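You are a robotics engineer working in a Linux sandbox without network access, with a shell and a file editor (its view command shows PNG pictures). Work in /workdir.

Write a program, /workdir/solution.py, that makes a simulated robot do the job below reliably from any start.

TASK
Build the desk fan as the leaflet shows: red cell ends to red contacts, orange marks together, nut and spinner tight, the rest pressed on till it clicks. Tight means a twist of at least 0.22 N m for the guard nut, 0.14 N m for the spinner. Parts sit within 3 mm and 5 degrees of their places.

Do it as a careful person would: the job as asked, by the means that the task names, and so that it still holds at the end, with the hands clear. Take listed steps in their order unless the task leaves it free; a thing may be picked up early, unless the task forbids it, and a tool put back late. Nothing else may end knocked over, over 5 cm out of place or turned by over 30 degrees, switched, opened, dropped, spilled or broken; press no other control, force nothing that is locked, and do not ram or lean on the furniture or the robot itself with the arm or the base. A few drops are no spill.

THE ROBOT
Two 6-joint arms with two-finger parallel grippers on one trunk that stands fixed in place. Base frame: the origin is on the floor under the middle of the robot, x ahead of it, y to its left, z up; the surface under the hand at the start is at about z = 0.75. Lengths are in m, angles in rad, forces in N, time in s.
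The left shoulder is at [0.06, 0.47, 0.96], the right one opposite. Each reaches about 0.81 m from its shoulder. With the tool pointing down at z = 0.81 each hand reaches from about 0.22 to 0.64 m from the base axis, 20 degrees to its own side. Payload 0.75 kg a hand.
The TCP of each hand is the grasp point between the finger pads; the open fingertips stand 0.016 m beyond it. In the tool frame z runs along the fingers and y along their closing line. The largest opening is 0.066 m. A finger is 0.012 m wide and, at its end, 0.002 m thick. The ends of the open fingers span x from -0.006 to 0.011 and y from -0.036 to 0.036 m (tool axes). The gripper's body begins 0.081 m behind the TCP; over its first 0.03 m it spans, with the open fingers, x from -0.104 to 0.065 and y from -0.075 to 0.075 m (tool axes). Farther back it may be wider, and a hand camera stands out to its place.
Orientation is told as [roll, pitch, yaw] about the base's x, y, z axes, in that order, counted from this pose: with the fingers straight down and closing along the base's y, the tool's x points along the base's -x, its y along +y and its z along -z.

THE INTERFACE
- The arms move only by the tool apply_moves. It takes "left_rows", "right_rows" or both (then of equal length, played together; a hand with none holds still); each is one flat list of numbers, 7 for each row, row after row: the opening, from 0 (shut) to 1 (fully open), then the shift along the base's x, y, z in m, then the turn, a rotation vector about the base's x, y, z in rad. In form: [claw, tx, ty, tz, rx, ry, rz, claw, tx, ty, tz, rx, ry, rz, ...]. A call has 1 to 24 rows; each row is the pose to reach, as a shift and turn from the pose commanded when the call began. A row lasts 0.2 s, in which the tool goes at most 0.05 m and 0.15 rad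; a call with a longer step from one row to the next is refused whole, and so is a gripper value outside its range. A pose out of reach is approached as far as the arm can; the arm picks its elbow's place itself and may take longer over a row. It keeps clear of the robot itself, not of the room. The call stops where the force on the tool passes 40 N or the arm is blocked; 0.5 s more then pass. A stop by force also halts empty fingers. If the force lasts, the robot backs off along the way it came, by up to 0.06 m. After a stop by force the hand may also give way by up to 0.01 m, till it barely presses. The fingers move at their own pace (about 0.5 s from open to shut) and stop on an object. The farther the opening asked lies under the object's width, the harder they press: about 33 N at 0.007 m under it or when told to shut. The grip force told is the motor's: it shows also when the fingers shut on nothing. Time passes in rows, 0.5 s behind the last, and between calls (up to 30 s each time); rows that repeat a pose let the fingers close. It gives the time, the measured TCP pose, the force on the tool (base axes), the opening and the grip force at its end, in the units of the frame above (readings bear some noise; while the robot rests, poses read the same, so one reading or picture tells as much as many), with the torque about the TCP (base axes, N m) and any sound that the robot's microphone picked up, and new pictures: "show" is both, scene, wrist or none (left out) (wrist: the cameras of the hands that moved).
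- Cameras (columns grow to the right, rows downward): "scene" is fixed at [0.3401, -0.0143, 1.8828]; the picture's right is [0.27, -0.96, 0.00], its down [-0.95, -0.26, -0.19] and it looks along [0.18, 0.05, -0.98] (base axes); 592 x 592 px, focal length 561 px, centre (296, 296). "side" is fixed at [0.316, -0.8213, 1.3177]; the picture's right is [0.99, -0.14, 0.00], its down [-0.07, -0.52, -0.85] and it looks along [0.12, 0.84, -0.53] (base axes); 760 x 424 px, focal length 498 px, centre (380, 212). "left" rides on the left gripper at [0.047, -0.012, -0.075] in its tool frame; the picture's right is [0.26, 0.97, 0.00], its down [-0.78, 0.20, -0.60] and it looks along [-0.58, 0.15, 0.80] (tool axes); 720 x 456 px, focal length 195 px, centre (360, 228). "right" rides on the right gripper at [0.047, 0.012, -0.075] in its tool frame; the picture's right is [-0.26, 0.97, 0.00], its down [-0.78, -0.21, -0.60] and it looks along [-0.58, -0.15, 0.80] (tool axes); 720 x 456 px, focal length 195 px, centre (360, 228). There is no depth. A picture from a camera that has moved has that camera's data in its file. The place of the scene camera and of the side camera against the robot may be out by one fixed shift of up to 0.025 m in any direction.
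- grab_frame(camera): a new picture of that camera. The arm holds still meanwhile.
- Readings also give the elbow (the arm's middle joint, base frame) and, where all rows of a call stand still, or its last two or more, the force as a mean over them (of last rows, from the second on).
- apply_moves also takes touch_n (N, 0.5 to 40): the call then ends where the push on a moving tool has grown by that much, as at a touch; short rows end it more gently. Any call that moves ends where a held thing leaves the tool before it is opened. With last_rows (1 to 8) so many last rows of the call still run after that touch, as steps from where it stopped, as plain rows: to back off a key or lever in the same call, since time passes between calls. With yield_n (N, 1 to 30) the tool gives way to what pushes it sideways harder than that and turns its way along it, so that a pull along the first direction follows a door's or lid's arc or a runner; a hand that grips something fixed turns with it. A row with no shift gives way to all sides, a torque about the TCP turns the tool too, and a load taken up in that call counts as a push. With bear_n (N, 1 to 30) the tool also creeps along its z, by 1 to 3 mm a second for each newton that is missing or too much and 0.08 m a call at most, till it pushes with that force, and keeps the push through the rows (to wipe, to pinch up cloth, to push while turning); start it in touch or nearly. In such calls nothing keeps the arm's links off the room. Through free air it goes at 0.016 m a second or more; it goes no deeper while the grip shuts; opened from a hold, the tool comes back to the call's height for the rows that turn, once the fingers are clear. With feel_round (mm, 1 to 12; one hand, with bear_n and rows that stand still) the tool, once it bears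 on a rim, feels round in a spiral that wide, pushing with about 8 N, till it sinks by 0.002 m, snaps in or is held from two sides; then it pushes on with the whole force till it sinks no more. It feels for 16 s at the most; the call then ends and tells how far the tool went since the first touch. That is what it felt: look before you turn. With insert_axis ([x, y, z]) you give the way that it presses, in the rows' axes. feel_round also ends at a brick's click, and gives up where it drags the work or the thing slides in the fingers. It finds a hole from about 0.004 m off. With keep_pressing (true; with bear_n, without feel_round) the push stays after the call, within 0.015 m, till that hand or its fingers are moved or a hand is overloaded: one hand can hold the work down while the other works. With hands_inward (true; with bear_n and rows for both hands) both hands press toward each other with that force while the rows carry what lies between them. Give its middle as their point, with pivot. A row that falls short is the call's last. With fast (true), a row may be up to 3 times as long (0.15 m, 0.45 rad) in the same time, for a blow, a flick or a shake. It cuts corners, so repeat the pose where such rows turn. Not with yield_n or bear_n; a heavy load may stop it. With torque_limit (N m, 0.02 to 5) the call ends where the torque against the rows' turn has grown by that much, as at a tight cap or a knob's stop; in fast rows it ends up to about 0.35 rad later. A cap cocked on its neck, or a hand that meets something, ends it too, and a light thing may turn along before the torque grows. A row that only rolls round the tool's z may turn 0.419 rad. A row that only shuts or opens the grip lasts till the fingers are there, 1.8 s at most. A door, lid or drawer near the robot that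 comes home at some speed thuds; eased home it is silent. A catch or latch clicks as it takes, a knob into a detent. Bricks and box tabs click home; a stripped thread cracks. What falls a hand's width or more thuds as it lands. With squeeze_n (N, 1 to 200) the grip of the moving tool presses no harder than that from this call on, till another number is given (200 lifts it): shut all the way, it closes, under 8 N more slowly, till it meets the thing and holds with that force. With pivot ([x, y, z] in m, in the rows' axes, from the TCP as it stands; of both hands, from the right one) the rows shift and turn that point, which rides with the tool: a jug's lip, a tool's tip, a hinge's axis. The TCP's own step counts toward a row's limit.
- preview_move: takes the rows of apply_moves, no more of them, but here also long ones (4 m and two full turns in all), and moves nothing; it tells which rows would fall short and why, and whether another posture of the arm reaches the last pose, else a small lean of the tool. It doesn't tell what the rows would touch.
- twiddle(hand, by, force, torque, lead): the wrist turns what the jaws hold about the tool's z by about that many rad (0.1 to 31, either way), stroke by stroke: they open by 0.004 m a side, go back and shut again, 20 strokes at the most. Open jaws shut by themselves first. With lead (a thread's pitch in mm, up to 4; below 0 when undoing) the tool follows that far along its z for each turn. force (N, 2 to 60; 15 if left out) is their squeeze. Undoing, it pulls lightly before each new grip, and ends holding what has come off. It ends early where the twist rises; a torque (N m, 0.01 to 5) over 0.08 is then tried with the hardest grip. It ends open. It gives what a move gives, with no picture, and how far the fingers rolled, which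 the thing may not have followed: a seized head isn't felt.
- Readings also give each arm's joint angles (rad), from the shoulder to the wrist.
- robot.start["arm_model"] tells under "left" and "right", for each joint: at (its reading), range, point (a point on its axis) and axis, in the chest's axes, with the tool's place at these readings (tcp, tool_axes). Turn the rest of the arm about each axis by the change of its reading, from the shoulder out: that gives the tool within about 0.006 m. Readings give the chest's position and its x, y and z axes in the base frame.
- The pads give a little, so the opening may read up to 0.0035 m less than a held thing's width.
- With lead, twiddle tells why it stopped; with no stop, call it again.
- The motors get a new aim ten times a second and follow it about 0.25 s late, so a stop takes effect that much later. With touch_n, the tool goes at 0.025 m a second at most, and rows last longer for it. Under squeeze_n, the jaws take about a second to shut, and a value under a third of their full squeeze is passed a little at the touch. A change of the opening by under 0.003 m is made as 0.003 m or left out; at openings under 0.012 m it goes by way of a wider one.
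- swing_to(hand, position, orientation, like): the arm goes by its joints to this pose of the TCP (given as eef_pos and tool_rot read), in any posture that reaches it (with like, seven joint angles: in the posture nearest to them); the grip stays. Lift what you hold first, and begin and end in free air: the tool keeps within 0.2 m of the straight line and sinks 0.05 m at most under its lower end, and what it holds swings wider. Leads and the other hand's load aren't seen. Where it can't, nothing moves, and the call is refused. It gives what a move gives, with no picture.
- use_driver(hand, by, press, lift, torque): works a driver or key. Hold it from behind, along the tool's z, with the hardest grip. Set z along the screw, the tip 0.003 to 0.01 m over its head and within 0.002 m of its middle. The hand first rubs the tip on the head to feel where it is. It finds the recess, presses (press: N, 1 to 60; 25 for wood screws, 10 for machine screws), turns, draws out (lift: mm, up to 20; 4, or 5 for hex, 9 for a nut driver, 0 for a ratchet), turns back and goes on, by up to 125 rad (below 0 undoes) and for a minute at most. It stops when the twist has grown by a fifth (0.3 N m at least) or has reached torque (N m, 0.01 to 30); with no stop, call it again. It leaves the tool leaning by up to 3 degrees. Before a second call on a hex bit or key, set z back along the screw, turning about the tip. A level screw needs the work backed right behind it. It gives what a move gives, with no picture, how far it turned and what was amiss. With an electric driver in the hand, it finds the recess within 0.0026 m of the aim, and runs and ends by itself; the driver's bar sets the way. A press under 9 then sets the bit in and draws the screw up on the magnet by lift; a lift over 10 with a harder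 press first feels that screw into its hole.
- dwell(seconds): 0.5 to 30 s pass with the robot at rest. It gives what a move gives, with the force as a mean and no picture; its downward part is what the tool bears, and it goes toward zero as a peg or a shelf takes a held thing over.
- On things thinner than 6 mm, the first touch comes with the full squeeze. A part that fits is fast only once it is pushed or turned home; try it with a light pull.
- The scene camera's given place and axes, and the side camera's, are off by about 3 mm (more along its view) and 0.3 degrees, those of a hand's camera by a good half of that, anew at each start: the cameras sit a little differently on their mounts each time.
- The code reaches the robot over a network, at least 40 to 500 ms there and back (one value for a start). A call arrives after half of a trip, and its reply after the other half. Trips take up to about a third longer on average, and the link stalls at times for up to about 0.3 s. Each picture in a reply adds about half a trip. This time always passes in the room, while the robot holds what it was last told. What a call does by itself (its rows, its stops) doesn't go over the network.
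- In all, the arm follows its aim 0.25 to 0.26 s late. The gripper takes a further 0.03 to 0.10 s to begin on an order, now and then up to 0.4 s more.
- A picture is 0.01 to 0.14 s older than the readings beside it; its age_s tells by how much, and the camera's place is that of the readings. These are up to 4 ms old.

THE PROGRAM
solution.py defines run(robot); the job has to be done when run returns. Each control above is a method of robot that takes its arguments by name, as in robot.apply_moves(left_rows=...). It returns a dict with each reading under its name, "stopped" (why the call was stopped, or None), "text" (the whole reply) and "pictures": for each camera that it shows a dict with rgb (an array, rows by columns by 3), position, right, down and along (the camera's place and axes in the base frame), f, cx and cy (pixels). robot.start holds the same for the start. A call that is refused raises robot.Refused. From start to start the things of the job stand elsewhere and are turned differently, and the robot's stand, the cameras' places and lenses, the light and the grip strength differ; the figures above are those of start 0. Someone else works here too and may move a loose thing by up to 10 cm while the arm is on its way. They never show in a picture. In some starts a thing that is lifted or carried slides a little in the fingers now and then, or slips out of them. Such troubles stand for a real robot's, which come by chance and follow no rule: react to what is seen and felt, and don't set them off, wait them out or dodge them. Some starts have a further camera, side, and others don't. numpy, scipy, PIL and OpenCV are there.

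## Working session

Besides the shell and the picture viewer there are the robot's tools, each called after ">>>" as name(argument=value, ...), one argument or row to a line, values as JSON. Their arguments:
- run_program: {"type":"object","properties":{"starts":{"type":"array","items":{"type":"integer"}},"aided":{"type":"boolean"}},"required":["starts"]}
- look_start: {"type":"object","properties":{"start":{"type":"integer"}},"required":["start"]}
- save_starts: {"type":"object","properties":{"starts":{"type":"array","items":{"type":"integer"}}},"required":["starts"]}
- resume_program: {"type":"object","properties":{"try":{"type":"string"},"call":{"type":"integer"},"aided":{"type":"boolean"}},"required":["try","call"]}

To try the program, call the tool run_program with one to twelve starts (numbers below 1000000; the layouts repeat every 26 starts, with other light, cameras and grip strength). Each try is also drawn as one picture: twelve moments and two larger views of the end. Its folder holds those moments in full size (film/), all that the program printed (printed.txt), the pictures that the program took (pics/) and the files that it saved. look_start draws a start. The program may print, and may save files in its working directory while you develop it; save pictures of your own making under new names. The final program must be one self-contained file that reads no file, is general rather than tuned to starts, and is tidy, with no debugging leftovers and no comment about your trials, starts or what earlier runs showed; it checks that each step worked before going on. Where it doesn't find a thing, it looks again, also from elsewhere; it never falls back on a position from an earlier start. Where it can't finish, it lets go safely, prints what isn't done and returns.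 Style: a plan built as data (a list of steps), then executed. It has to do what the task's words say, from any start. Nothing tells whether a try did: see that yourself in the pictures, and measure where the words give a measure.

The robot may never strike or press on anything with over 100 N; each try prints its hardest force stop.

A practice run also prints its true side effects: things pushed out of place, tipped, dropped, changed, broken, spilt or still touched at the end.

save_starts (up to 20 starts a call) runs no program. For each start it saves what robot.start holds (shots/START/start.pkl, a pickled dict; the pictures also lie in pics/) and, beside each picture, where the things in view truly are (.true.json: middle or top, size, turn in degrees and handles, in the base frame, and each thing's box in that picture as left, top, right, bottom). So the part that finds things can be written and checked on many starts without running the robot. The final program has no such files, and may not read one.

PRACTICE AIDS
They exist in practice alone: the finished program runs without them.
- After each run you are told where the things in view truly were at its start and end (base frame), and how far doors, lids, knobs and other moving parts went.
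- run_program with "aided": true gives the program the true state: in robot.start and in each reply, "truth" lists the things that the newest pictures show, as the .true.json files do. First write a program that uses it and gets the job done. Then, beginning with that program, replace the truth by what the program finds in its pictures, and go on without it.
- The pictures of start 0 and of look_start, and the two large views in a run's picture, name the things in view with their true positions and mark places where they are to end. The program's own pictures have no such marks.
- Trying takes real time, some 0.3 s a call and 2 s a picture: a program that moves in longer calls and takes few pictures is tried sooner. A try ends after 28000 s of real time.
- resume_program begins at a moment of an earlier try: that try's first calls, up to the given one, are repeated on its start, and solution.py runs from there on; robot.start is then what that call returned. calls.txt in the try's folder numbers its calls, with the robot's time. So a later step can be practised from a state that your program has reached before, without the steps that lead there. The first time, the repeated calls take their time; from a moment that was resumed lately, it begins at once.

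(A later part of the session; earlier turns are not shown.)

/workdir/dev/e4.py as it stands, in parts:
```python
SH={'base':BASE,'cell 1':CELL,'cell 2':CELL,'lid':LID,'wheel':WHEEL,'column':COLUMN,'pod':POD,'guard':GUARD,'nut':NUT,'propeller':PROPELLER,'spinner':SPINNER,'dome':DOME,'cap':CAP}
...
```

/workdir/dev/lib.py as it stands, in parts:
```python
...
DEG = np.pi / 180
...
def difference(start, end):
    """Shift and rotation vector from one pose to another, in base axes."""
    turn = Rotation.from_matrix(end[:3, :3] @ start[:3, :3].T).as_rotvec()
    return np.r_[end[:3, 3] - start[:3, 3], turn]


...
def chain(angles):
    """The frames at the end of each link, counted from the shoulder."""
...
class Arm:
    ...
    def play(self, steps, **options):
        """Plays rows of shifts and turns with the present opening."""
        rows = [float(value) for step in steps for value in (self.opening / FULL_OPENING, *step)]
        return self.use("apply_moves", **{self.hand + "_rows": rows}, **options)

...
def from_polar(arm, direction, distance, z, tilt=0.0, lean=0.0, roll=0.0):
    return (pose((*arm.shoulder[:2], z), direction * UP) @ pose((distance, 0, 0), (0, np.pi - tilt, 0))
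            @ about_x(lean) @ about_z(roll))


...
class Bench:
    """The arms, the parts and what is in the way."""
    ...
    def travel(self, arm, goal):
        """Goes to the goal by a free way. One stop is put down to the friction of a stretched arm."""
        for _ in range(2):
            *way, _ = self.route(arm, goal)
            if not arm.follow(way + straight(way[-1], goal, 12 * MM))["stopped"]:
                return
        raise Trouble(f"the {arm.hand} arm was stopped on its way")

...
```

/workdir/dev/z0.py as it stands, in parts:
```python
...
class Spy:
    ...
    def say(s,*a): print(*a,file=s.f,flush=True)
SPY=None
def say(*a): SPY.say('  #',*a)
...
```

```bash
cd /workdir && cat dev/z0.py dev/e4.py dev/e5.py dev/build.py dev/L dev/M
```

```text
# ======== dev harness
import pickle, time, os, glob, json, sys, traceback
np.set_printoptions(precision=1, suppress=True, linewidth=200)
TRUE_NAMES={'desk fan base':'base','base lid':'lid','speed wheel':'wheel','column':'column','motor pod':'pod','deep guard':'guard','guard nut':'nut','propeller':'propeller','spinner':'spinner','domed guard':'dome','hub cap':'cap','battery cell':'cell'}
class Spy:
    def __init__(s, robot): s.robot=robot; s.start=robot.start; s.truth=robot.start.get('truth'); s.n=0; s.f=open('log.txt','w'); s.time=robot.start.get('time_s'); s.last=robot.start; s.np=0
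    def __getattr__(s, name):
        if name.startswith('__'): raise AttributeError(name)
        f=getattr(s.robot,name)
        if name=='Refused': return f
        def g(**k):
            t=time.time(); r=f(**k); s.n+=1
            if r.get('truth'): s.truth=r['truth']
            if 'time_s' in r: s.time=r['time_s']
            hs=[h for h in('left','right') if h+'_rows' in k or k.get('hand')==h]
            a={x:(v if 'rows' not in x or x=='last_rows' else (len(v)//7,(np.array(v[-7:])*[66,1e3,1e3,1e3,57.3,57.3,57.3]).round(1).tolist())) for x,v in k.items()}
            std=('pictures','truth','text','time_s','chest','eef_pos','tool_rot','_force','torque','gripper_width','joint angles','elbow','joints allow','taken','mean force')
            line=f"{s.n} t={s.time} {name.replace('apply_moves','')} "+' '.join(f'{x[:1] if x.endswith("t_rows") else x}={v}' for x,v in a.items()).replace(', ',',')+' ->' 
            if name!='preview_move':
                for h in hs: line+=f" p={(np.array(r[h+'_eef_pos'])*1e3).round(1).tolist()} F={r[h+'_force']} Mz={r[h+'_ft_torque'][2]} w={r[h+'_gripper_width']*1e3:.1f} g={r[h+'_finger_force']}"
            else: line+=r['text']
            line+=' '+str({x:(v.replace('the force on the tool changed by as much as was asked','TOUCH').replace('(the readings are from after the stop); the commanded pose is now the measured one','c=m') if isinstance(v,str) else v) for x,v in r.items() if v is not None and not any(q in x for q in std)} or '')+f" [{time.time()-t:.1f}s]"
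            s.say(line); s.last=r
            return r
        return g
    def say(s,*a): print(*a,file=s.f,flush=True)
SPY=None
def say(*a): SPY.say('  #',*a)
def mmdeg(d): return np.asarray(d)*np.r_[[1e3]*3,[57.3]*3]
def overlay(bench,view,s=2):
    im=cv2.resize(np.clip(view.image,0,255).astype(np.uint8),None,fx=s,fy=s,interpolation=cv2.INTER_CUBIC); txt=[]
    for p in bench.known():
        o=bench.outline(view,p)
        if len(o.points)<3: continue
        u=o.project()[0]; u=u[view.shows(u)]; ag=o.agreement()
        if ag is not None: txt.append(f'{p.name}:{ag:.2f}')
        for q in (u+.5)*s-.5: cv2.circle(im,tuple(np.round(q*8).astype(int)),5,(255,0,255),-1,cv2.LINE_AA,3)
    return (im[::-1,::-1] if view.camera.parent else im),txt
class Pk(pickle.Pickler):
    def persistent_id(s,o):
        if isinstance(o,Spy): return 'robot'
        if isinstance(o,(type,Shape)):
            for k,v in globals().items():
                if v is o and (isinstance(o,Shape) or o.__module__==Spy.__module__): return k
class Un(pickle.Unpickler):
    def persistent_load(s,k): return SPY if k=='robot' else globals()[k]
def snap(bench,view,tag=''):
    im,txt=overlay(bench,view); cv2.imwrite(f'v{SPY.n:04d}.jpg',im[...,::-1],[1,85]); say('look',tag,' '.join(txt))
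_look=Bench.look
def look(self,arm,*unsure,**k):
    with open(f'b{SPY.n+1:04d}.pkl','wb') as f: Pk(f).dump(self)
    before=[p.pose() for p in unsure]; T=arm.tool.pose()
    v=_look(self,arm,*unsure,**k); snap(self,v)
    say('  tool moved',mmdeg(difference(T,arm.tool.pose())),*[f'{p.name} {mmdeg(difference(b,p.pose()))}' for p,b in zip(unsure,before)])
    if SPY.truth and unsure:
        say('  vs truth',*[f'{p.name}{(p.place()-t[:3,3])*1e3}' for p in unsure for t in [true_pose(p)] if t is not None],*[f"{a['centre']} z{a['foot_top_z']} y{a['yaw']} t{a.get('tilt')}" for a in SPY.truth for p in unsure if TRUE_NAMES.get(a['name'],'?') in p.name and length(p.place()-a['centre'])<.06])
    return v
Bench.look=look
def true_poses(tl):
    out=[]
    for a in tl:
        n=TRUE_NAMES.get(a['name'])
        if not n or 'centre' not in a: continue
        T=pose((*a['centre'][:2],a['foot_top_z'][0]),UP*a.get('yaw',0)*DEG)
        if n=='cell': T[2,3]=a['centre'][2]; T=T@about_y(np.pi/2)
        if n in('base','lid'): T=T@pose((0,1.5*MM,0))
        out.append((n,T))
    return out
def true_pose(p):
    c=[T for n,T in true_poses(SPY.truth) if n in p.name]
    return min(c,key=lambda T:length(T[:3,3]-p.place())) if c else None
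def checkpoint(state,tag):
    if 'time_s' not in SPY.last: SPY.dwell(seconds=0.5)
    key='%.2f_%s_%s'%(SPY.time,SPY.last['left_eef_pos'][0],SPY.last['right_eef_pos'][0])
    with open(f'ck_{key}.pkl','wb') as f: Pk(f).dump((state,tag,SPY.n))
    say('CHECKPOINT',tag,SPY.n,key); print('ck',tag,SPY.n,end='; ')
def restore():
    r=SPY.start
    if not r.get('time_s'): return None,None
    c=[f for f in glob.glob('/workdir/runs/*/ck_*.pkl') if abs(float(f.split('ck_')[1].split('_')[0])-r['time_s'])<20]
    def d(f):
        t,a,b=map(float,f.split('ck_')[1][:-4].split('_')); return abs(t-r['time_s'])*1e-3+abs(a-r['left_eef_pos'][0])+abs(b-r['right_eef_pos'][0]),-os.path.getmtime(f)
    f=min(c,key=d); state,tag,SPY.n=Un(open(f,'rb')).load(); print('restored',f,tag,d(f)[0]); return state,tag
def run(robot):
    global SPY
    SPY=Spy(robot)
    try: main(SPY)
    except Exception: print(traceback.format_exc()[-900:])
SH={'base':BASE,'cell 1':CELL,'cell 2':CELL,'lid':LID,'wheel':WHEEL,'column':COLUMN,'pod':POD,'guard':GUARD,'nut':NUT,'propeller':PROPELLER,'spinner':SPINNER,'dome':DOME,'cap':CAP}
def setup(robot):
    b=Bench(robot,SH); k=1
    for n,T in true_poses(robot.truth):
        if n=='cell': n=f'cell {k}'; k+=1
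        p=b.parts[n]; p.put(None,T); p.known=True; p.loosen(pose(T[:3,3]),spread((3,3,0) if n=='propeller' else (.6,.6,0),(0,0,1)))
    for arm in b.arms: b.park(arm)
    for arm in b.arms:
        s=arm.side
        for az,rho,z,tilt,lean,roll in [(-45,.45,.95,0,0,0),(-45,.52,.90,0,0,-80),(-25,.45,.90,-15,0,0),(-15,.45,.90,0,0,80),(-15,.55,.90,25,0,0)]:
            g=from_polar(arm,s*az*DEG,rho,z,tilt*DEG,lean,s*roll*DEG); b.travel(arm,g); say('miss',mmdeg(difference(g,arm.tool.pose())))
            b.look(arm); say(arm.joints.errors/DEG,mmdeg(difference(pose(arm.shoulder),arm.stand.local)))
        b.park(arm)
    return b
def miss(arm,g,tag=''): say('miss',tag,mmdeg(difference(g,arm.tool.pose())),'lead',arm.lead/play_of(arm.joints.angles))
def tiltof(p): return round(angle_between(level_frame(p)[:3,2],UP)/DEG,1)
def take(b,arm,part,ok=lambda t:True,lift=.03,sq=200):
    cost,tool,op=[g for g in grasps(b,arm,part) if ok(g[1])][0]; say('TAKE',part.name,arm.hand,cost,polar(arm,tool)*[57.3,1e3,1e3,57.3,57.3,57.3])
    rel=inverse(level_frame(part))@tool; g=GRIPS[part.shape]
    h=(9*MM if part.shape is CELL else part.shape.top if part.shape is not POD else .044)-g.height*MM
    arm.opening=FULL_OPENING
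    b.travel(arm,raised(tool,h+.03)); part.loosen(pose(part.place()),spread((1,1,0),(0,0,1))); b.look(arm,part)
    tool=level_frame(part)@rel; arm.opening=op
    b.glide(arm,raised(tool,h+.006)); miss(arm,raised(tool,h+.006))
    b.glide(arm,raised(tool,.003),pitch=5*MM); miss(arm,raised(tool,.003))
    b.glide(arm,tool); miss(arm,tool)
    arm.set_opening(0,squeeze_n=sq); miss(arm,tool,'closed')
    part.attach(arm.tool); arm.load=part; part.loosen(arm.tool.pose()@along_z(.01),spread(1.5,3))
    b.glide(arm,raised(tool,lift)); miss(arm,raised(tool,lift),'lifted')
    b.look(arm,part); say('tilt',tiltof(part))
def hover(b,arm,goal,h,tolx=.5*MM):
    p=arm.load
    b.travel(arm,raised(goal@inverse(p.local),h+.02)); p.loosen(arm.tool.pose()@along_z(.01),spread(1,2)); b.look(arm,p)
    g=raised(goal@inverse(p.local),h+.008); b.glide(arm,g,pitch=5*MM); miss(arm,g)
    g=raised(goal@inverse(p.local),h+.003); b.glide(arm,g,pitch=5*MM); miss(arm,g)
def where(p,goal,tag=''): say('AT',tag,p.name,mmdeg(difference(goal,p.pose())))
def release(b,arm,parent,up=.04,extra=12):
    p=arm.load; arm.set_opening((GRIPS[p.shape].width+extra)*MM); p.attach(parent); arm.load=None
    b.glide(arm,raised(arm.tool.pose(),up))
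def put(b,arm,goal):
    p=arm.load; hover(b,arm,goal,0.002)
    b.glide(arm,raised(goal@inverse(p.local),-.004),touch_n=3); where(p,goal,'down')
    release(b,arm,None); f=level_frame(p); T=pose((*f[:2,3],goal[2,3]),heading(f[:3,0])*UP)
    p.put(None,T@inverse(f)@p.pose()); p.loosen(T,spread((2,2,0),(0,0,2))); arm.set_opening(1); b.look(arm,p)
def align(b,arm,goal,h,tol=.7*MM):
    p=arm.load
    for i in range(5):
        e=difference(goal,p.pose())
        if length(e[:2])<tol: break
        g=raised(goal@inverse(p.local),max(h,e[2]-1.5*MM)); arm.follow([g]); where(p,goal,'align')
def approach(b,arm,goal,h):
    p=arm.load; base=b.parts['base']; rel=inverse(base.pose())@goal
    b.travel(arm,raised(goal@inverse(p.local),h+.025)); p.loosen(arm.tool.pose()@along_z(.01),spread(1,2)); base.loosen(base.pose(),spread((1,1,0),(0,0,1))); b.look(arm,base,p)
    goal=base.pose()@rel
    b.glide(arm,raised(goal@inverse(p.local),h+.012),pitch=5*MM); where(p,goal)
    b.glide(arm,raised(goal@inverse(p.local),h+.005),pitch=5*MM); where(p,goal)
    align(b,arm,goal,h+.002); return goal
def bear(arm,n,rows=10,**k): r=arm.play(np.zeros((rows,6)),bear_n=n,**k); arm.lead=play_of(arm.joints.angles)*[0,1,0,0,0,0]; return r
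def inspect(b,arm,p):
    base=b.parts['base']; arm.set_opening(1); p.loosen(p.pose(),spread(1.5,2)); base.loosen(base.pose(),spread((1,1,0),(0,0,1))); b.look(arm,base,p); say('ON BASE',p.name,p.local[:3,3]*1e3,tiltof(p))
def cellgoal(b,p,y): return b.parts['base'].pose()@pose((0,y,.014))@inverse(level_frame(p))@p.pose()
def main(robot):
    b,tag=restore(); L,R=b.arms; P=b.parts; base=P['base']
    c=P['cell 1']; g=cellgoal(b,c,.038); say(L.angles_for(g@inverse(c.local))/DEG)
    g=approach(b,L,g,.016); checkpoint(b,'cell over')
    b.glide(L,raised(g@inverse(c.local),-.002),pitch=4*MM,touch_n=5); where(c,g,'touch'); b.look(L,c)
    r=bear(L,12); where(c,g,'bear'); say(r['text'].replace('\n',' | '))
    release(b,L,base); inspect(b,L,c); checkpoint(b,'cell in')
import sys,glob
# build.py [extra dev files...] : concatenates src/*.py (+extras) into solution.py and dev/lib.py
src='\n\n'.join(open(f).read() for f in sorted(glob.glob('/workdir/src/*.py')))
open('/workdir/dev/lib.py','w').write(src)
if sys.argv[1:]!=['lib']:
    open('/workdir/solution.py','w').write('\n\n'.join([src]+[open('/workdir/dev/'+f).read() for f in sys.argv[1:]]))
#!/bin/bash
# L [run glob] : log of the newest (or given) run
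d=$(ls -d /workdir/runs/${1}* | tail -1); echo $d; cut -c1-${W:-260} $d/log.txt | grep -v grab_frame
#!/usr/bin/env python
# M run n1 n2 ... : mosaic of look overlays (centre crop; 'f' prefix = full)
import sys,glob,cv2; sys.path.insert(0,'/workdir/dev'); from v import mosaic
d=sorted(glob.glob('/workdir/runs/'+sys.argv[1].replace('-','')+'*'))[-1]; ims=[]
ns=sys.argv[2:] or [f[-8:-4] for f in sorted(glob.glob(d+'/v*.jpg'))][-6:]
for n in ns:
    im=cv2.imread(f"{d}/v{int(n.lstrip('f')):04d}.jpg")[...,::-1]
    ims.append(im[270:830,370:1070] if n[0]!='f' and im.shape[1]==1440 else cv2.resize(im,None,fx=700/im.shape[1],fy=700/im.shape[1],interpolation=cv2.INTER_AREA) if len(ns)>1 else im)
mosaic(ims,2 if len(ims) in(2,4) else min(3,len(ims)),labels=ns)
```

View /workdir/start0/pics/000_scene.png

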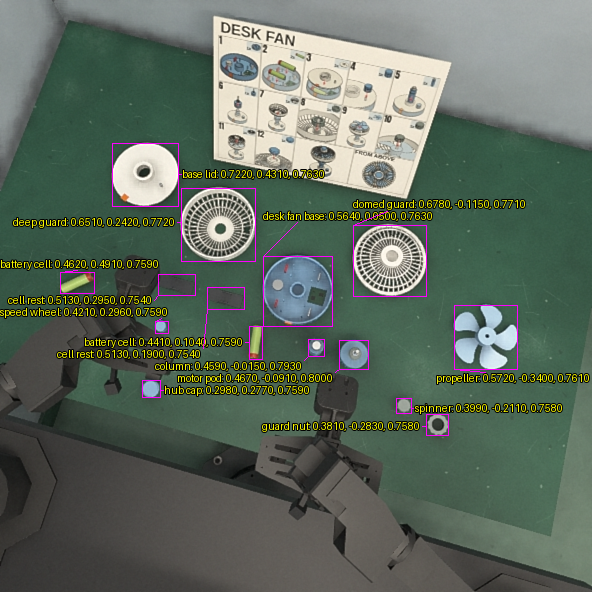

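View /workdir/start0/pics/000_side.png

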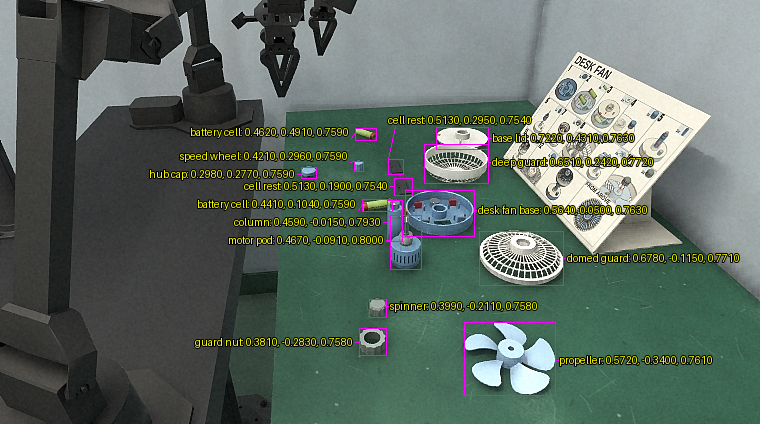

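```bash
cd /workdir && cat dev/v.py dev/truth.py dev/e6.py; W=220 dev/L 013 | tail -32; ls runs; df -h /workdir | tail -1
```

```text
import pickle,numpy as np,cv2,glob,sys
from PIL import Image
def rd(n): return sorted(glob.glob(f'/workdir/runs/{int(n):03d}_*' if not isinstance(n,tuple) else f'/workdir/runs/{n[0]:03d}_*start{n[1]}'))[0]
def load(n): return pickle.load(open(rd(n)+'/log.pkl','rb'))
def pics(n):
    out=[]
    for i,(name,k,r) in enumerate(load(n)):
        if name=='start': continue
        for c,p in (r.get('pictures') or {}).items(): out.append((i,k.get('tag',''),c,p,r))
    return out
def mosaic(ims,cols,path='/tmp/a.png',labels=None):
    h=max(i.shape[0] for i in ims); w=max(i.shape[1] for i in ims)
    rows=(len(ims)+cols-1)//cols
    M=np.zeros((h*rows,w*cols,3),np.uint8)
    for j,im in enumerate(ims):
        if im.ndim==2: im=np.dstack([im]*3)
        im=np.ascontiguousarray(im.astype(np.uint8))
        if labels: cv2.putText(im,str(labels[j]),(3,14),0,0.5,(255,255,0),1)
        M[h*(j//cols):h*(j//cols)+im.shape[0],w*(j%cols):w*(j%cols)+im.shape[1]]=im
    Image.fromarray(M).save(path)
def up(im,s): return cv2.resize(np.ascontiguousarray(im),None,fx=s,fy=s,interpolation=cv2.INTER_CUBIC)
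import json,glob,pickle,numpy as np
def things(i):
    out=[]
    for c in ['scene','side','left','right']:
        try: t=json.load(open(f'/workdir/shots/{i}/pics/000_{c}.true.json'))['things']
        except FileNotFoundError: continue
        for a in t:
            if not any(b['name']==a['name'] and b.get('centre')==a.get('centre') for b in out): out.append(a)
    return out
def main(robot):
    b=Bench(robot,SH); a=b.arms[1]
    b.travel(a,from_polar(a,60*DEG,.52,.90)); c=a.joints.angles.copy()
    for name,st,n in [('j2',(0,.3,0,0,-.3,0),12),('wrist',(0,0,0,0,.12,0),16),('-wrist',(0,0,0,0,-.12,0),16),('az',(.1,0,0,0,0,0),14),('roll',(0,0,0,0,0,.3),12),('roll',(0,0,0,0,0,5),10)]:
        E=[]
        for i in range(n):
            q=a.joints.angles; j=np.array(a.reply['right_joint angles']); c2=c+np.array(st)*DEG; a.play([difference(chain(c)[-1],chain(c2)[-1])]); c=c2; E.append((a.joints.angles-q)/DEG)
        with np.printoptions(precision=2,sign=' ',floatmode='fixed'): SPY.say('@',name); [SPY.say('@',e) for e in np.array(E).T]
  #   tool moved [ 0.5  0.  -0.2  0.   0.1  0. ] base [ 0.2 -0.2  0.   0.   0.   0.4] cell 1 [ 0.5  0.  -0.1 -0.8  0.4 -0. ]
  #   vs truth base[ 0.2 -0.1  0. ] cell 1[ 0.  -0.2 -1. ] [0.318, -0.029, 0.763] z[0.75, 0.776] y-109.0 t0 [0.354, -0.04, 0.801] z[0.79, 0.811] y-110.0 t4
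59 t=140.8  l=(2,[0.0,0.6,-2.1,-7.1,-0.4,-3.4,0.6]) -> p=[351.8, -51.1, 792.3] F=[14.4, -27.7, -2.7] Mz=0.07 w=16.6 g=32.8  [2.2s]
  # AT  cell 1 [-0.5  2.7 14.9  1.   0.7 -0.1]
60 t=142.2  l=(2,[0.0,0.1,-2.5,6.3,-1.0,-0.7,0.1]) -> p=[352.9, -52.8, 797.1] F=[15.4, -28.2, -5.5] Mz=0.03 w=16.6 g=33.4  [1.5s]
  # AT  cell 1 [ 0.9  0.9 19.5  0.1 -0.1  0.1]
61 t=143.2  l=(1,[0.0,-2.1,0.5,-9.2,0.4,0.5,-0.2]) -> p=[352.1, -52.2, 794.7] F=[-2.0, 3.9, -3.1] Mz=0.02 w=16.6 g=32.8  [1.3s]
  # AT align cell 1 [ 0.2  1.5 17.1  0.1 -0.1  0.1]
62 t=144.4  l=(1,[0.0,-2.1,2.2,-9.4,1.1,0.7,-0.1]) -> p=[350.6, -52.1, 794.6] F=[-12.6, 23.0, 0.9] Mz=-0.07 w=16.6 g=33.2  [1.7s]
  # AT align cell 1 [-1.5  1.6 17.1  0.4  0.2 -0.3]
63 t=145.5  l=(1,[0.0,3.4,-1.8,1.1,-0.8,-0.4,0.5]) -> p=[351.6, -54.2, 795.0] F=[-12.1, 22.8, 2.5] Mz=-0.04 w=16.6 g=33.4  [1.5s]
  # AT align cell 1 [-0.4 -0.6 17.5 -0.1  0.3 -0. ]
64 t=146.6  l=(1,[0.0,-0.8,0.3,8.4,-0.2,-0.5,-0.2]) -> p=[351.9, -53.9, 792.9] F=[12.7, -22.3, -3.5] Mz=0.0 w=16.6 g=33.2  [1.6s]
  # AT align cell 1 [-0.1 -0.3 15.3  0.   0.2 -0. ]
  # CHECKPOINT cell over 64 146.60_0.3519_0.0857
65 t=148.0  l=(5,[0.0,-2.5,4.7,-33.7,1.3,0.6,-0.1]) touch_n=5 -> p=[349.0, -52.7, 787.8] F=[-3.2, 6.2, -2.2] Mz=0.0 w=16.6 g=33.8 {'stopped': "stopped in row 1 (left hand): TOUCH; the commanded pose now lies on the row's
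  # AT touch cell 1 [-3.1  1.  10.3  0.3  0.4 -0.2]
  # look  base:0.76 cell 1:0.77 column:0.70 pod:0.58 dome:0.85
  #   tool moved [-0.   0.1 -0.   0.  -0.1  0. ] cell 1 [ 0.   0.1  0.   0.1 -0.1 -0. ]
  #   vs truth cell 1[ 0.5 -1.  -0.7] [0.352, -0.04, 0.775] z[0.765, 0.784] y-110.0 t1
67 t=151.7  l=(10,[0.0,0.0,0.0,0.0,0.0,0.0,0.0]) bear_n=12 -> p=[353.1, -55.9, 776.9] F=[-11.9, 22.1, 11.9] Mz=0.04 w=16.6 g=33.5 {'heard': 'snap'} [5.1s]
  # AT bear cell 1 [ 1.3 -2.2 -0.7 -0.2 -0.3  0.2]
  # time_s: 151.7 | left_eef_pos: [0.3531, -0.0559, 0.7769] | left_tool_rot: [0.081, -0.044, -1.89] | left_force: [-11.9, 22.1, 11.9] | left_mean force: [-10.9, 20.01, 8.78] | left_ft_torque: [0.22, 0.1, 0.04] | left_gri
68 t=153.0  l=(1,[30.0,0.0,0.0,0.0,0.0,0.0,0.0]) -> p=[355.4, -56.1, 771.8] F=[-0.1, 1.4, 7.5] Mz=0.04 w=30.0 g=0.3  [2.1s]
69 t=154.9  l=(5,[30.0,4.0,-6.1,58.2,-1.8,-1.2,0.3]) -> p=[355.8, -58.7, 803.3] F=[0.4, -0.4, -7.9] Mz=-0.01 w=30.0 g=0.1  [2.3s]
70 t=156.2  l=(1,[66.0,0.0,0.0,0.0,0.0,0.0,0.0]) -> p=[355.6, -59.1, 804.2] F=[1.8, -4.0, -7.4] Mz=0.02 w=65.9 g=0.1  [1.8s]
  # look  base:0.78 cell 1:0.68 column:0.68 pod:0.72 nut:0.90 spinner:0.74 dome:0.77
  #   tool moved [-0.1  0.   0.2 -0.1  0.  -0.1] base [ 0.6 -1.1  0.  -0.   0.  -0.1] cell 1 [-2.6 -0.4  2.7  0.5  1.3 -0.4]
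  #   vs truth base[-0.2 -0.1  0. ] cell 1[ 0.6 -1.9 -3.2] [0.319, -0.03, 0.763] z[0.75, 0.776] y-109.0 t0 [0.356, -0.043, 0.764] z[0.755, 0.773] y-110.0 t0
  # ON BASE cell 1 [ 1.5 39.1 10.8] 0.0
72 t=158.6 dwell seconds=0.5 ->  [1.5s]
  # CHECKPOINT cell in 72 158.60_0.3562_0.0857
003_start4
004_start8
005_start24
005_start8
006_start24
007_start0
008_start0
009_start0
009_start5
010_start0
011_start0
012_start0
013_start0
014_start0
/dev/vda        252G  2.1G   80G   3% /
```

```bash
cd /workdir && cat > dev/e6.py <<'E'
def main(robot):
    b=Bench(robot,SH); a=b.arms[1]
    b.travel(a,from_polar(a,60*DEG,.50,.92)); c=a.joints.angles.copy()
    for name,st,n in [('j2',(0,.2,0,0,-.2,0),10),('wrist',(0,0,0,0,.12,0),10),('-wrist',(0,0,0,0,-.12,0),10),('az',(.05,0,0,0,0,0),10),('-az',(-.05,0,0,0,0,0),10),('roll',(0,0,0,0,0,.3),6),('elb',(0,0,.15,0,0,0),10),('-elb',(0,0,-.15,0,0,0),10),('fore',(0,0,0,.1,0,0),6),('-fore',(0,0,0,-.1,0,0),6)]:
        E=[]
        for i in range(n):
            q=a.joints.angles; j=np.array(a.reply['right_joint angles']); c2=c+np.array(st)*DEG
            a.play([difference(chain(c)[-1],chain(c2+[0,0,0,0,0,.03])[-1]),difference(chain(c)[-1],chain(c2)[-1])]); c=c2; E.append((a.joints.angles-q)/DEG)
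        with np.printoptions(precision=2,sign=' ',floatmode='fixed'): SPY.say('@',name); [SPY.say('@',e) for e in np.array(E).T]
E
python dev/build.py z0.py e4.py e6.py
```

```text
(no output)
```

>>> run_program(
  starts=[0],
  aided=true,
)

```text
start 0: the program ran to its end; ended at 125 s after 90 calls; force stops 0; side effects: none; picture: runs/015_start0/film.png
truly, at the start (base frame, m): desk fan base middle [0.564, 0.05, 0.763], turned -90.0 degrees; deep guard middle [0.651, 0.242, 0.772], turned -178.0 degrees; propeller middle [0.572, -0.34, 0.761], turned 130.0 degrees; battery cell middle [0.441, 0.104, 0.759], turned 8.0 degrees; battery cell middle [0.462, 0.491, 0.759], turned 132.0 degrees; base lid middle [0.722, 0.431, 0.763], turned -112.0 degrees; speed wheel middle [0.421, 0.296, 0.759], turned 41.0 degrees; column middle [0.459, -0.015, 0.793], turned 161.0 degrees; motor pod middle [0.467, -0.091, 0.8], turned -134.0 degrees; guard nut middle [0.381, -0.283, 0.758], turned 36.0 degrees; spinner middle [0.399, -0.211, 0.758], turned -51.0 degrees; domed guard middle [0.678, -0.115, 0.771], turned -88.0 degrees; hub cap middle [0.298, 0.277, 0.759], turned -157.0 degrees; cell rest middle [0.513, 0.19, 0.754], turned -90.0 degrees; cell rest middle [0.513, 0.295, 0.754], turned -90.0 degrees
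truly, at the end (base frame, m): desk fan base middle [0.564, 0.05, 0.763], turned -90.0 degrees; deep guard middle [0.651, 0.242, 0.772], turned -178.0 degrees; propeller middle [0.572, -0.34, 0.761], turned 130.0 degrees; battery cell middle [0.441, 0.104, 0.759], turned 8.0 degrees; battery cell middle [0.462, 0.491, 0.759], turned 132.0 degrees; base lid middle [0.722, 0.431, 0.763], turned -112.0 degrees; speed wheel middle [0.421, 0.296, 0.759], turned 41.0 degrees; column middle [0.459, -0.015, 0.793], turned 161.0 degrees; motor pod middle [0.467, -0.091, 0.8], turned -134.0 degrees; guard nut middle [0.381, -0.283, 0.758], turned 36.0 degrees; spinner middle [0.399, -0.211, 0.758], turned -51.0 degrees; domed guard middle [0.678, -0.115, 0.771], turned -88.0 degrees; hub cap middle [0.298, 0.277, 0.759], turned -157.0 degrees; cell rest middle [0.513, 0.19, 0.754], turned -90.0 degrees; cell rest middle [0.513, 0.295, 0.754], turned -90.0 degrees
```

```bash
cd /workdir && dev/L | grep '^@'
```

```text
@ j2
@ [-0.03  0.07  0.00 -0.04  0.01 -0.00  0.02 -0.03  0.03 -0.01]
@ [ 0.08  0.36  0.21  0.38  0.08  0.23 -0.01  0.17  0.27  0.23]
@ [ 0.60  0.02  0.06 -0.12  0.04 -0.01  0.05 -0.04 -0.04  0.19]
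@ [ 0.07  0.05 -0.30  0.23  0.00  0.00 -0.06  0.06 -0.06  0.00]
@ [-0.80 -0.09 -0.03 -0.03 -0.45 -0.28 -0.05 -0.08 -0.12 -0.65]
@ [ 0.17 -0.18 -0.10 -0.04 -0.17  0.11  0.14  0.01  0.04 -0.02]
@ wrist
@ [ 0.00 -0.01 -0.03  0.02 -0.01 -0.00  0.02 -0.04  0.02  0.01]
@ [ 0.03  0.09  0.04 -0.03 -0.09  0.07  0.05  0.01  0.03 -0.05]
@ [ 0.03 -0.06 -0.05  0.11  0.14 -0.01 -0.01 -0.00 -0.08  0.18]
@ [ 0.00 -0.00  0.06 -0.06  0.05 -0.07 -0.00  0.06 -0.06  0.01]
@ [-0.12  0.08  0.12 -0.08  0.42  0.34  0.36  0.28 -0.24 -0.25]
@ [ 0.11 -0.00  0.08 -0.08 -0.13 -0.10  0.08  0.01 -0.08  0.07]
@ -wrist
@ [-0.01 -0.00 -0.01  0.01 -0.03 -0.02  0.01 -0.01  0.01 -0.00]
@ [ 0.07  0.02 -0.01  0.02  0.01  0.01 -0.01 -0.03  0.06 -0.04]
@ [-0.03 -0.04  0.05 -0.09  0.08 -0.05  0.01  0.04 -0.08  0.07]
@ [ 0.06 -0.01  0.01  0.17 -0.11 -0.18 -0.00  0.01 -0.01  0.01]
@ [ 0.30 -0.09 -0.44 -0.10 -0.32  0.27 -0.06 -0.12 -0.04 -0.15]
@ [ 0.15 -0.17  0.15 -0.32  0.16  0.03 -0.05  0.16 -0.22  0.22]
@ az
@ [-0.00  0.01  0.02 -0.01  0.01  0.10  0.10  0.06  0.03  0.12]
@ [ 0.03  0.01  0.02  0.03 -0.02  0.01 -0.05 -0.00  0.06  0.04]
@ [-0.05 -0.09 -0.05  0.01  0.05 -0.02  0.09 -0.01 -0.11 -0.06]
@ [-0.01  0.01 -0.05  0.17  0.06 -0.12  0.00  0.07 -0.06 -0.01]
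@ [ 0.03 -0.32  0.03  0.19 -0.14  0.01  0.07 -0.34  0.27  0.14]
@ [-0.28  0.00  0.32 -0.17 -0.06  0.02  0.10  0.09  0.05 -0.16]
@ -az
@ [ 0.00 -0.00 -0.02 -0.01 -0.03 -0.03 -0.12 -0.02 -0.01 -0.08]
@ [-0.03  0.00  0.01  0.01  0.03 -0.08  0.03  0.01 -0.02  0.06]
@ [ 0.06  0.00  0.20 -0.02 -0.05  0.15 -0.05 -0.05  0.02 -0.13]
@ [ 0.01 -0.00  0.23 -0.11 -0.00 -0.23  0.23 -0.00  0.01 -0.01]
@ [-0.20  0.22 -0.37  0.12  0.02 -0.19  0.25  0.03 -0.06  0.07]
@ [ 0.11  0.00 -0.31  0.26 -0.03  0.14 -0.29 -0.02  0.16 -0.25]
@ roll
@ [-0.05 -0.01  0.02 -0.00 -0.00 -0.11]
@ [ 0.07 -0.06 -0.02  0.04 -0.05  0.01]
@ [-0.09  0.12  0.07 -0.06  0.08 -0.01]
@ [ 0.01  0.02 -0.29  0.01  0.01  0.23]
@ [ 0.08 -0.19  0.00  0.07 -0.10  0.12]
@ [ 0.35  0.55  0.32  0.28  0.39 -0.34]
@ elb
@ [ 0.00  0.00  0.03 -0.01 -0.00 -0.04  0.07 -0.03  0.00 -0.01]
@ [-0.01 -0.03  0.04 -0.05  0.06 -0.04 -0.02  0.01  0.03  0.09]
@ [ 0.03  0.01 -0.07  0.11 -0.03  0.19  0.20  0.01  0.03  0.00]
@ [-0.05  0.00  0.00  0.00 -0.00  0.07 -0.17  0.07 -0.01  0.01]
@ [-0.20  0.30  0.26 -0.12  0.08 -0.04  0.05  0.15 -0.06  0.13]
@ [ 0.47 -0.05 -0.09  0.10 -0.11  0.12  0.11  0.18 -0.17  0.16]
@ -elb
@ [ 0.01  0.03 -0.02  0.01 -0.03  0.03 -0.00  0.03 -0.03 -0.02]
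@ [-0.01 -0.04  0.02  0.08 -0.05  0.01  0.07 -0.12  0.09  0.00]
@ [ 0.05  0.32 -0.16 -0.30 -0.11 -0.04 -0.36  0.00 -0.15 -0.20]
@ [-0.02  0.12 -0.06  0.01  0.05 -0.06  0.06 -0.25  0.12 -0.00]
@ [-0.09 -0.16  0.03  0.16 -0.08  0.03  0.29 -0.27 -0.07  0.03]
@ [-0.38 -0.11  0.11  0.24 -0.10 -0.01  0.10 -0.15  0.06  0.10]
@ fore
@ [-0.00  0.03 -0.01 -0.01 -0.01  0.03]
@ [ 0.02 -0.07  0.05  0.02 -0.01 -0.01]
@ [-0.06  0.11 -0.16 -0.05 -0.01  0.33]
@ [-0.00 -0.05  0.23  0.01  0.22  0.19]
@ [ 0.04 -0.16  0.23  0.03 -0.27 -0.45]
@ [-0.00  0.21 -0.35  0.16 -0.35  0.26]
@ -fore
@ [-0.04  0.08 -0.02 -0.01 -0.02  0.02]
@ [-0.02  0.10 -0.01 -0.05  0.02 -0.06]
@ [ 0.07 -0.09  0.06  0.06 -0.03  0.05]
@ [ 0.11 -0.35 -0.06  0.01 -0.18 -0.05]
@ [ 0.02  0.17  0.01 -0.02  0.36 -0.05]
@ [-0.24  0.17 -0.12  0.21 -0.31  0.32]
```

```bash
cd /workdir && cat > dev/e6.py <<'E'
def main(robot):
    b=Bench(robot,SH); a=b.arms[1]
    b.travel(a,from_polar(a,60*DEG,.45,.98))
    for name,rows,n in [('z.2',[(0,0,-2e-4,0,0,0)],10),('z2',[(0,0,-2e-3,0,0,0)],12),('z2+tiny',[(0,0,-2e-3,0,1e-5,0)],12),('z2+1e-3',[(0,0,-2e-3,0,0,1e-3)],12),('z2 x3rows',[(0,0,-2e-3,0,0,0)]*3,10),('rollback',[(0,0,0,0,0,.03),(0,0,0,0,0,0)],10),('rollback+still',[(0,0,0,0,0,.03)]+[(0,0,0,0,0,0)]*3,10)]:
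        E=[]
        for i in range(n):
            q=a.joints.angles; j=np.array(a.reply['right_joint angles'])
            a.play(np.array(rows)); E.append(np.r_[((a.joints.angles-q)/DEG)[[1,3,4,5]],((np.array(a.reply['right_joint angles'])-j)/DEG)[[5]]])
        with np.printoptions(precision=2,sign=' ',floatmode='fixed'): SPY.say('@',name); [SPY.say('@',e) for e in np.array(E).T]
E
python dev/build.py z0.py e4.py e6.py
```

```text
(no output)
```

>>> resume_program(
  try="015_start0",
  call=0,
)

```text
refused: call: 1 to 90 in that try
```

```bash
cd /workdir && dev/L | grep '^@'
```

```text
@ j2
@ [-0.03  0.07  0.00 -0.04  0.01 -0.00  0.02 -0.03  0.03 -0.01]
@ [ 0.08  0.36  0.21  0.38  0.08  0.23 -0.01  0.17  0.27  0.23]
@ [ 0.60  0.02  0.06 -0.12  0.04 -0.01  0.05 -0.04 -0.04  0.19]
@ [ 0.07  0.05 -0.30  0.23  0.00  0.00 -0.06  0.06 -0.06  0.00]
@ [-0.80 -0.09 -0.03 -0.03 -0.45 -0.28 -0.05 -0.08 -0.12 -0.65]
@ [ 0.17 -0.18 -0.10 -0.04 -0.17  0.11  0.14  0.01  0.04 -0.02]
@ wrist
@ [ 0.00 -0.01 -0.03  0.02 -0.01 -0.00  0.02 -0.04  0.02  0.01]
@ [ 0.03  0.09  0.04 -0.03 -0.09  0.07  0.05  0.01  0.03 -0.05]
@ [ 0.03 -0.06 -0.05  0.11  0.14 -0.01 -0.01 -0.00 -0.08  0.18]
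@ [ 0.00 -0.00  0.06 -0.06  0.05 -0.07 -0.00  0.06 -0.06  0.01]
@ [-0.12  0.08  0.12 -0.08  0.42  0.34  0.36  0.28 -0.24 -0.25]
@ [ 0.11 -0.00  0.08 -0.08 -0.13 -0.10  0.08  0.01 -0.08  0.07]
@ -wrist
@ [-0.01 -0.00 -0.01  0.01 -0.03 -0.02  0.01 -0.01  0.01 -0.00]
@ [ 0.07  0.02 -0.01  0.02  0.01  0.01 -0.01 -0.03  0.06 -0.04]
@ [-0.03 -0.04  0.05 -0.09  0.08 -0.05  0.01  0.04 -0.08  0.07]
@ [ 0.06 -0.01  0.01  0.17 -0.11 -0.18 -0.00  0.01 -0.01  0.01]
@ [ 0.30 -0.09 -0.44 -0.10 -0.32  0.27 -0.06 -0.12 -0.04 -0.15]
@ [ 0.15 -0.17  0.15 -0.32  0.16  0.03 -0.05  0.16 -0.22  0.22]
@ az
@ [-0.00  0.01  0.02 -0.01  0.01  0.10  0.10  0.06  0.03  0.12]
@ [ 0.03  0.01  0.02  0.03 -0.02  0.01 -0.05 -0.00  0.06  0.04]
@ [-0.05 -0.09 -0.05  0.01  0.05 -0.02  0.09 -0.01 -0.11 -0.06]
@ [-0.01  0.01 -0.05  0.17  0.06 -0.12  0.00  0.07 -0.06 -0.01]
@ [ 0.03 -0.32  0.03  0.19 -0.14  0.01  0.07 -0.34  0.27  0.14]
@ [-0.28  0.00  0.32 -0.17 -0.06  0.02  0.10  0.09  0.05 -0.16]
@ -az
@ [ 0.00 -0.00 -0.02 -0.01 -0.03 -0.03 -0.12 -0.02 -0.01 -0.08]
@ [-0.03  0.00  0.01  0.01  0.03 -0.08  0.03  0.01 -0.02  0.06]
@ [ 0.06  0.00  0.20 -0.02 -0.05  0.15 -0.05 -0.05  0.02 -0.13]
@ [ 0.01 -0.00  0.23 -0.11 -0.00 -0.23  0.23 -0.00  0.01 -0.01]
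@ [-0.20  0.22 -0.37  0.12  0.02 -0.19  0.25  0.03 -0.06  0.07]
@ [ 0.11  0.00 -0.31  0.26 -0.03  0.14 -0.29 -0.02  0.16 -0.25]
@ roll
@ [-0.05 -0.01  0.02 -0.00 -0.00 -0.11]
@ [ 0.07 -0.06 -0.02  0.04 -0.05  0.01]
@ [-0.09  0.12  0.07 -0.06  0.08 -0.01]
@ [ 0.01  0.02 -0.29  0.01  0.01  0.23]
@ [ 0.08 -0.19  0.00  0.07 -0.10  0.12]
@ [ 0.35  0.55  0.32  0.28  0.39 -0.34]
@ elb
@ [ 0.00  0.00  0.03 -0.01 -0.00 -0.04  0.07 -0.03  0.00 -0.01]
@ [-0.01 -0.03  0.04 -0.05  0.06 -0.04 -0.02  0.01  0.03  0.09]
@ [ 0.03  0.01 -0.07  0.11 -0.03  0.19  0.20  0.01  0.03  0.00]
@ [-0.05  0.00  0.00  0.00 -0.00  0.07 -0.17  0.07 -0.01  0.01]
@ [-0.20  0.30  0.26 -0.12  0.08 -0.04  0.05  0.15 -0.06  0.13]
@ [ 0.47 -0.05 -0.09  0.10 -0.11  0.12  0.11  0.18 -0.17  0.16]
@ -elb
@ [ 0.01  0.03 -0.02  0.01 -0.03  0.03 -0.00  0.03 -0.03 -0.02]
@ [-0.01 -0.04  0.02  0.08 -0.05  0.01  0.07 -0.12  0.09  0.00]
@ [ 0.05  0.32 -0.16 -0.30 -0.11 -0.04 -0.36  0.00 -0.15 -0.20]
@ [-0.02  0.12 -0.06  0.01  0.05 -0.06  0.06 -0.25  0.12 -0.00]
@ [-0.09 -0.16  0.03  0.16 -0.08  0.03  0.29 -0.27 -0.07  0.03]
@ [-0.38 -0.11  0.11  0.24 -0.10 -0.01  0.10 -0.15  0.06  0.10]
@ fore
@ [-0.00  0.03 -0.01 -0.01 -0.01  0.03]
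@ [ 0.02 -0.07  0.05  0.02 -0.01 -0.01]
@ [-0.06  0.11 -0.16 -0.05 -0.01  0.33]
@ [-0.00 -0.05  0.23  0.01  0.22  0.19]
@ [ 0.04 -0.16  0.23  0.03 -0.27 -0.45]
@ [-0.00  0.21 -0.35  0.16 -0.35  0.26]
@ -fore
@ [-0.04  0.08 -0.02 -0.01 -0.02  0.02]
@ [-0.02  0.10 -0.01 -0.05  0.02 -0.06]
@ [ 0.07 -0.09  0.06  0.06 -0.03  0.05]
@ [ 0.11 -0.35 -0.06  0.01 -0.18 -0.05]
@ [ 0.02  0.17  0.01 -0.02  0.36 -0.05]
@ [-0.24  0.17 -0.12  0.21 -0.31  0.32]
```

>>> resume_program(
  try="015_start0",
  call=2,
)

```text
start 0: the program ran to its end; ended at 8 s after 0 calls; force stops 0; side effects: none; picture: runs/016_start0/film.png
truly, at the start (base frame, m): desk fan base middle [0.564, 0.05, 0.763], turned -90.0 degrees; deep guard middle [0.651, 0.242, 0.772], turned -178.0 degrees; propeller middle [0.572, -0.34, 0.761], turned 130.0 degrees; battery cell middle [0.441, 0.104, 0.759], turned 8.0 degrees; battery cell middle [0.462, 0.491, 0.759], turned 132.0 degrees; base lid middle [0.722, 0.431, 0.763], turned -112.0 degrees; speed wheel middle [0.421, 0.296, 0.759], turned 41.0 degrees; column middle [0.459, -0.015, 0.793], turned 161.0 degrees; motor pod middle [0.467, -0.091, 0.8], turned -134.0 degrees; guard nut middle [0.381, -0.283, 0.758], turned 36.0 degrees; spinner middle [0.399, -0.211, 0.758], turned -51.0 degrees; domed guard middle [0.678, -0.115, 0.771], turned -88.0 degrees; hub cap middle [0.298, 0.277, 0.759], turned -157.0 degrees; cell rest middle [0.513, 0.19, 0.754], turned -90.0 degrees; cell rest middle [0.513, 0.295, 0.754], turned -90.0 degrees
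truly, at the end (base frame, m): desk fan base middle [0.564, 0.05, 0.763], turned -90.0 degrees; deep guard middle [0.651, 0.242, 0.772], turned -178.0 degrees; propeller middle [0.572, -0.34, 0.761], turned 130.0 degrees; battery cell middle [0.441, 0.104, 0.759], turned 8.0 degrees; battery cell middle [0.462, 0.491, 0.759], turned 132.0 degrees; base lid middle [0.722, 0.431, 0.763], turned -112.0 degrees; speed wheel middle [0.421, 0.296, 0.759], turned 41.0 degrees; column middle [0.459, -0.015, 0.793], turned 161.0 degrees; motor pod middle [0.467, -0.091, 0.8], turned -134.0 degrees; guard nut middle [0.381, -0.283, 0.758], turned 36.0 degrees; spinner middle [0.399, -0.211, 0.758], turned -51.0 degrees; domed guard middle [0.678, -0.115, 0.771], turned -88.0 degrees; hub cap middle [0.298, 0.277, 0.759], turned -157.0 degrees; cell rest middle [0.513, 0.19, 0.754], turned -90.0 degrees; cell rest middle [0.513, 0.295, 0.754], turned -90.0 degrees
Traceback (most recent call last):
  File "solution.py", line 947, in run
    try: main(SPY)
         ~~~~^^^^^
  File "solution.py", line 1015, in main
    b=Bench(robot,SH); a=b.arms[1]
  File "solution.py", line 719, in __init__
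    self.arms = [Arm(robot, self.belief, hand) for hand in ("left", "right")]
                 ~~~^^^^^^^^^^^^^^^^^^^^^^^^^^
  File "solution.py", line 588, in __init__
    mount = inverse(self.told) @ View.told_pose(robot.start["pictures"][hand])
                                                ~~~~~~~~~~~~~~~~~~~~~~~^^^^^^
KeyError: 'left'
```

```bash
cd /workdir && dev/L 016 | grep '^@'
```

```text
(no output)
```

>>> run_program(
  starts=[0],
  aided=true,
)

```text
start 0: the program ran to its end; ended at 103 s after 77 calls; force stops 0; side effects: none; picture: runs/017_start0/film.png
truly, at the start (base frame, m): desk fan base middle [0.564, 0.05, 0.763], turned -90.0 degrees; deep guard middle [0.651, 0.242, 0.772], turned -178.0 degrees; propeller middle [0.572, -0.34, 0.761], turned 130.0 degrees; battery cell middle [0.441, 0.104, 0.759], turned 8.0 degrees; battery cell middle [0.462, 0.491, 0.759], turned 132.0 degrees; base lid middle [0.722, 0.431, 0.763], turned -112.0 degrees; speed wheel middle [0.421, 0.296, 0.759], turned 41.0 degrees; column middle [0.459, -0.015, 0.793], turned 161.0 degrees; motor pod middle [0.467, -0.091, 0.8], turned -134.0 degrees; guard nut middle [0.381, -0.283, 0.758], turned 36.0 degrees; spinner middle [0.399, -0.211, 0.758], turned -51.0 degrees; domed guard middle [0.678, -0.115, 0.771], turned -88.0 degrees; hub cap middle [0.298, 0.277, 0.759], turned -157.0 degrees; cell rest middle [0.513, 0.19, 0.754], turned -90.0 degrees; cell rest middle [0.513, 0.295, 0.754], turned -90.0 degrees
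truly, at the end (base frame, m): desk fan base middle [0.564, 0.05, 0.763], turned -90.0 degrees; deep guard middle [0.651, 0.242, 0.772], turned -178.0 degrees; propeller middle [0.572, -0.34, 0.761], turned 130.0 degrees; battery cell middle [0.441, 0.104, 0.759], turned 8.0 degrees; battery cell middle [0.462, 0.491, 0.759], turned 132.0 degrees; base lid middle [0.722, 0.431, 0.763], turned -112.0 degrees; speed wheel middle [0.421, 0.296, 0.759], turned 41.0 degrees; column middle [0.459, -0.015, 0.793], turned 161.0 degrees; motor pod middle [0.467, -0.091, 0.8], turned -134.0 degrees; guard nut middle [0.381, -0.283, 0.758], turned 36.0 degrees; spinner middle [0.399, -0.211, 0.758], turned -51.0 degrees; domed guard middle [0.678, -0.115, 0.771], turned -88.0 degrees; hub cap middle [0.298, 0.277, 0.759], turned -157.0 degrees; cell rest middle [0.513, 0.19, 0.754], turned -90.0 degrees; cell rest middle [0.513, 0.295, 0.754], turned -90.0 degrees
```

```bash
cd /workdir && dev/L | grep '^@'
```

```text
@ z.2
@ [ 0.08  0.01  0.01  0.04  0.06 -0.01 -0.03 -0.01  0.03 -0.02]
@ [-0.00 -0.00  0.00 -0.00 -0.00 -0.00  0.00 -0.00  0.00  0.00]
@ [ 0.08 -0.09 -0.04 -0.08  0.09 -0.04 -0.11 -0.04 -0.07 -0.07]
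@ [-0.00 -0.02 -0.00 -0.02  0.01 -0.01  0.02 -0.01  0.05  0.00]
@ [ 0.00  0.00  0.00 -0.11  0.00  0.00  0.00  0.00 -0.23  0.00]
@ z2
@ [ 0.04  0.06 -0.04 -0.02  0.10 -0.01  0.25 -0.07  0.02  0.21  0.18 -0.03]
@ [-0.11  0.00  0.06 -0.05  0.00  0.00  0.00  0.00  0.00  0.00  0.00  0.00]
@ [-0.13 -0.08 -0.81 -0.30 -0.14 -0.46 -0.26 -0.68 -0.34 -0.09 -0.35 -0.54]
@ [ 0.01  0.00 -0.07  0.15  0.00 -0.01 -0.01 -0.02 -0.01  0.02  0.01 -0.01]
@ [-0.17 -0.23 -0.69 -0.29 -0.23 -0.46 -0.23 -0.57 -0.40 -0.23 -0.29 -0.40]
@ z2+tiny
@ [ 0.23 -0.02  0.08  0.09  0.09  0.14  0.03  0.25  0.14  0.01  0.20  0.02]
@ [-0.00  0.06  0.00  0.00  0.00  0.00 -0.06  0.00  0.00  0.00  0.00 -0.00]
@ [-0.08 -0.48 -0.37 -0.39 -0.13 -0.28 -0.56 -0.29 -0.24 -0.33 -0.36 -0.31]
@ [ 0.01 -0.01 -0.01 -0.00 -0.00  0.01  0.03 -0.01 -0.03  0.02 -0.01 -0.13]
@ [-0.11 -0.46 -0.40 -0.40 -0.11 -0.29 -0.52 -0.29 -0.23 -0.40 -0.40 -0.29]
@ z2+1e-3
@ [ 0.18  0.02  0.08  0.21  0.26 -0.05  0.12  0.18  0.06  0.09  0.04  0.30]
@ [ 0.06 -0.00 -0.06  0.00  0.00  0.00  0.00  0.00  0.00  0.00 -0.06  0.29]
@ [-0.47 -0.54 -0.45 -0.28 -0.27 -0.31 -0.43 -0.24 -0.31 -0.59 -0.26 -0.23]
@ [-0.05 -0.36 -0.03 -0.01 -0.01 -0.02  0.01  0.09  0.00 -0.05  0.03 -0.70]
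@ [-0.40 -0.57 -0.40 -0.34 -0.29 -0.29 -0.40 -0.29 -0.34 -0.57 -0.23 -0.17]
@ z2 x3rows
@ [ 0.11  0.24  0.04  0.15  0.07  0.23  0.05  0.20  0.28  0.02]
@ [ 0.00  0.00  0.01  0.00  0.00  0.00  0.00  0.00  0.00  0.00]
@ [-0.26 -0.24 -0.35 -0.40 -0.39 -0.24 -0.21 -0.33 -0.34 -0.17]
@ [-0.01 -0.03  0.01 -0.03  0.03  0.06 -0.05  0.00 -0.06 -0.08]
@ [-0.29 -0.29 -0.23 -0.40 -0.40 -0.29 -0.23 -0.40 -0.40 -0.17]
@ rollback
@ [ 0.00  0.01  0.04  0.00  0.02  0.00 -0.08  0.06  0.04  0.19]
@ [-0.32  0.14 -0.07  0.00  0.01 -0.01  0.00 -0.01 -0.01  0.07]
@ [-0.50 -0.07 -0.07 -0.04  0.02 -0.02 -0.01  0.13  0.06 -0.20]
@ [-0.46  0.53 -0.23 -0.01  0.40 -0.27  0.23 -0.06 -0.27  0.08]
@ [-0.40 -0.11  0.00  0.00  0.00  0.00  0.00  0.00  0.00  0.00]
@ rollback+still
@ [ 0.06  0.01  0.03 -0.04  0.01  0.04  0.04 -0.04 -0.00  0.02]
@ [-0.08  0.01  0.06  0.00  0.00 -0.07  0.07  0.00 -0.25  0.30]
@ [ 0.54 -0.33  0.16 -0.05 -0.02  0.03  0.06 -0.18  0.16  0.27]
@ [ 0.20  0.05 -0.09 -0.12  0.11 -0.28  0.29 -0.11  0.36 -0.34]
@ [ 0.52 -0.29  0.06  0.00  0.00  0.00 -0.06 -0.11  0.17  0.23]
```

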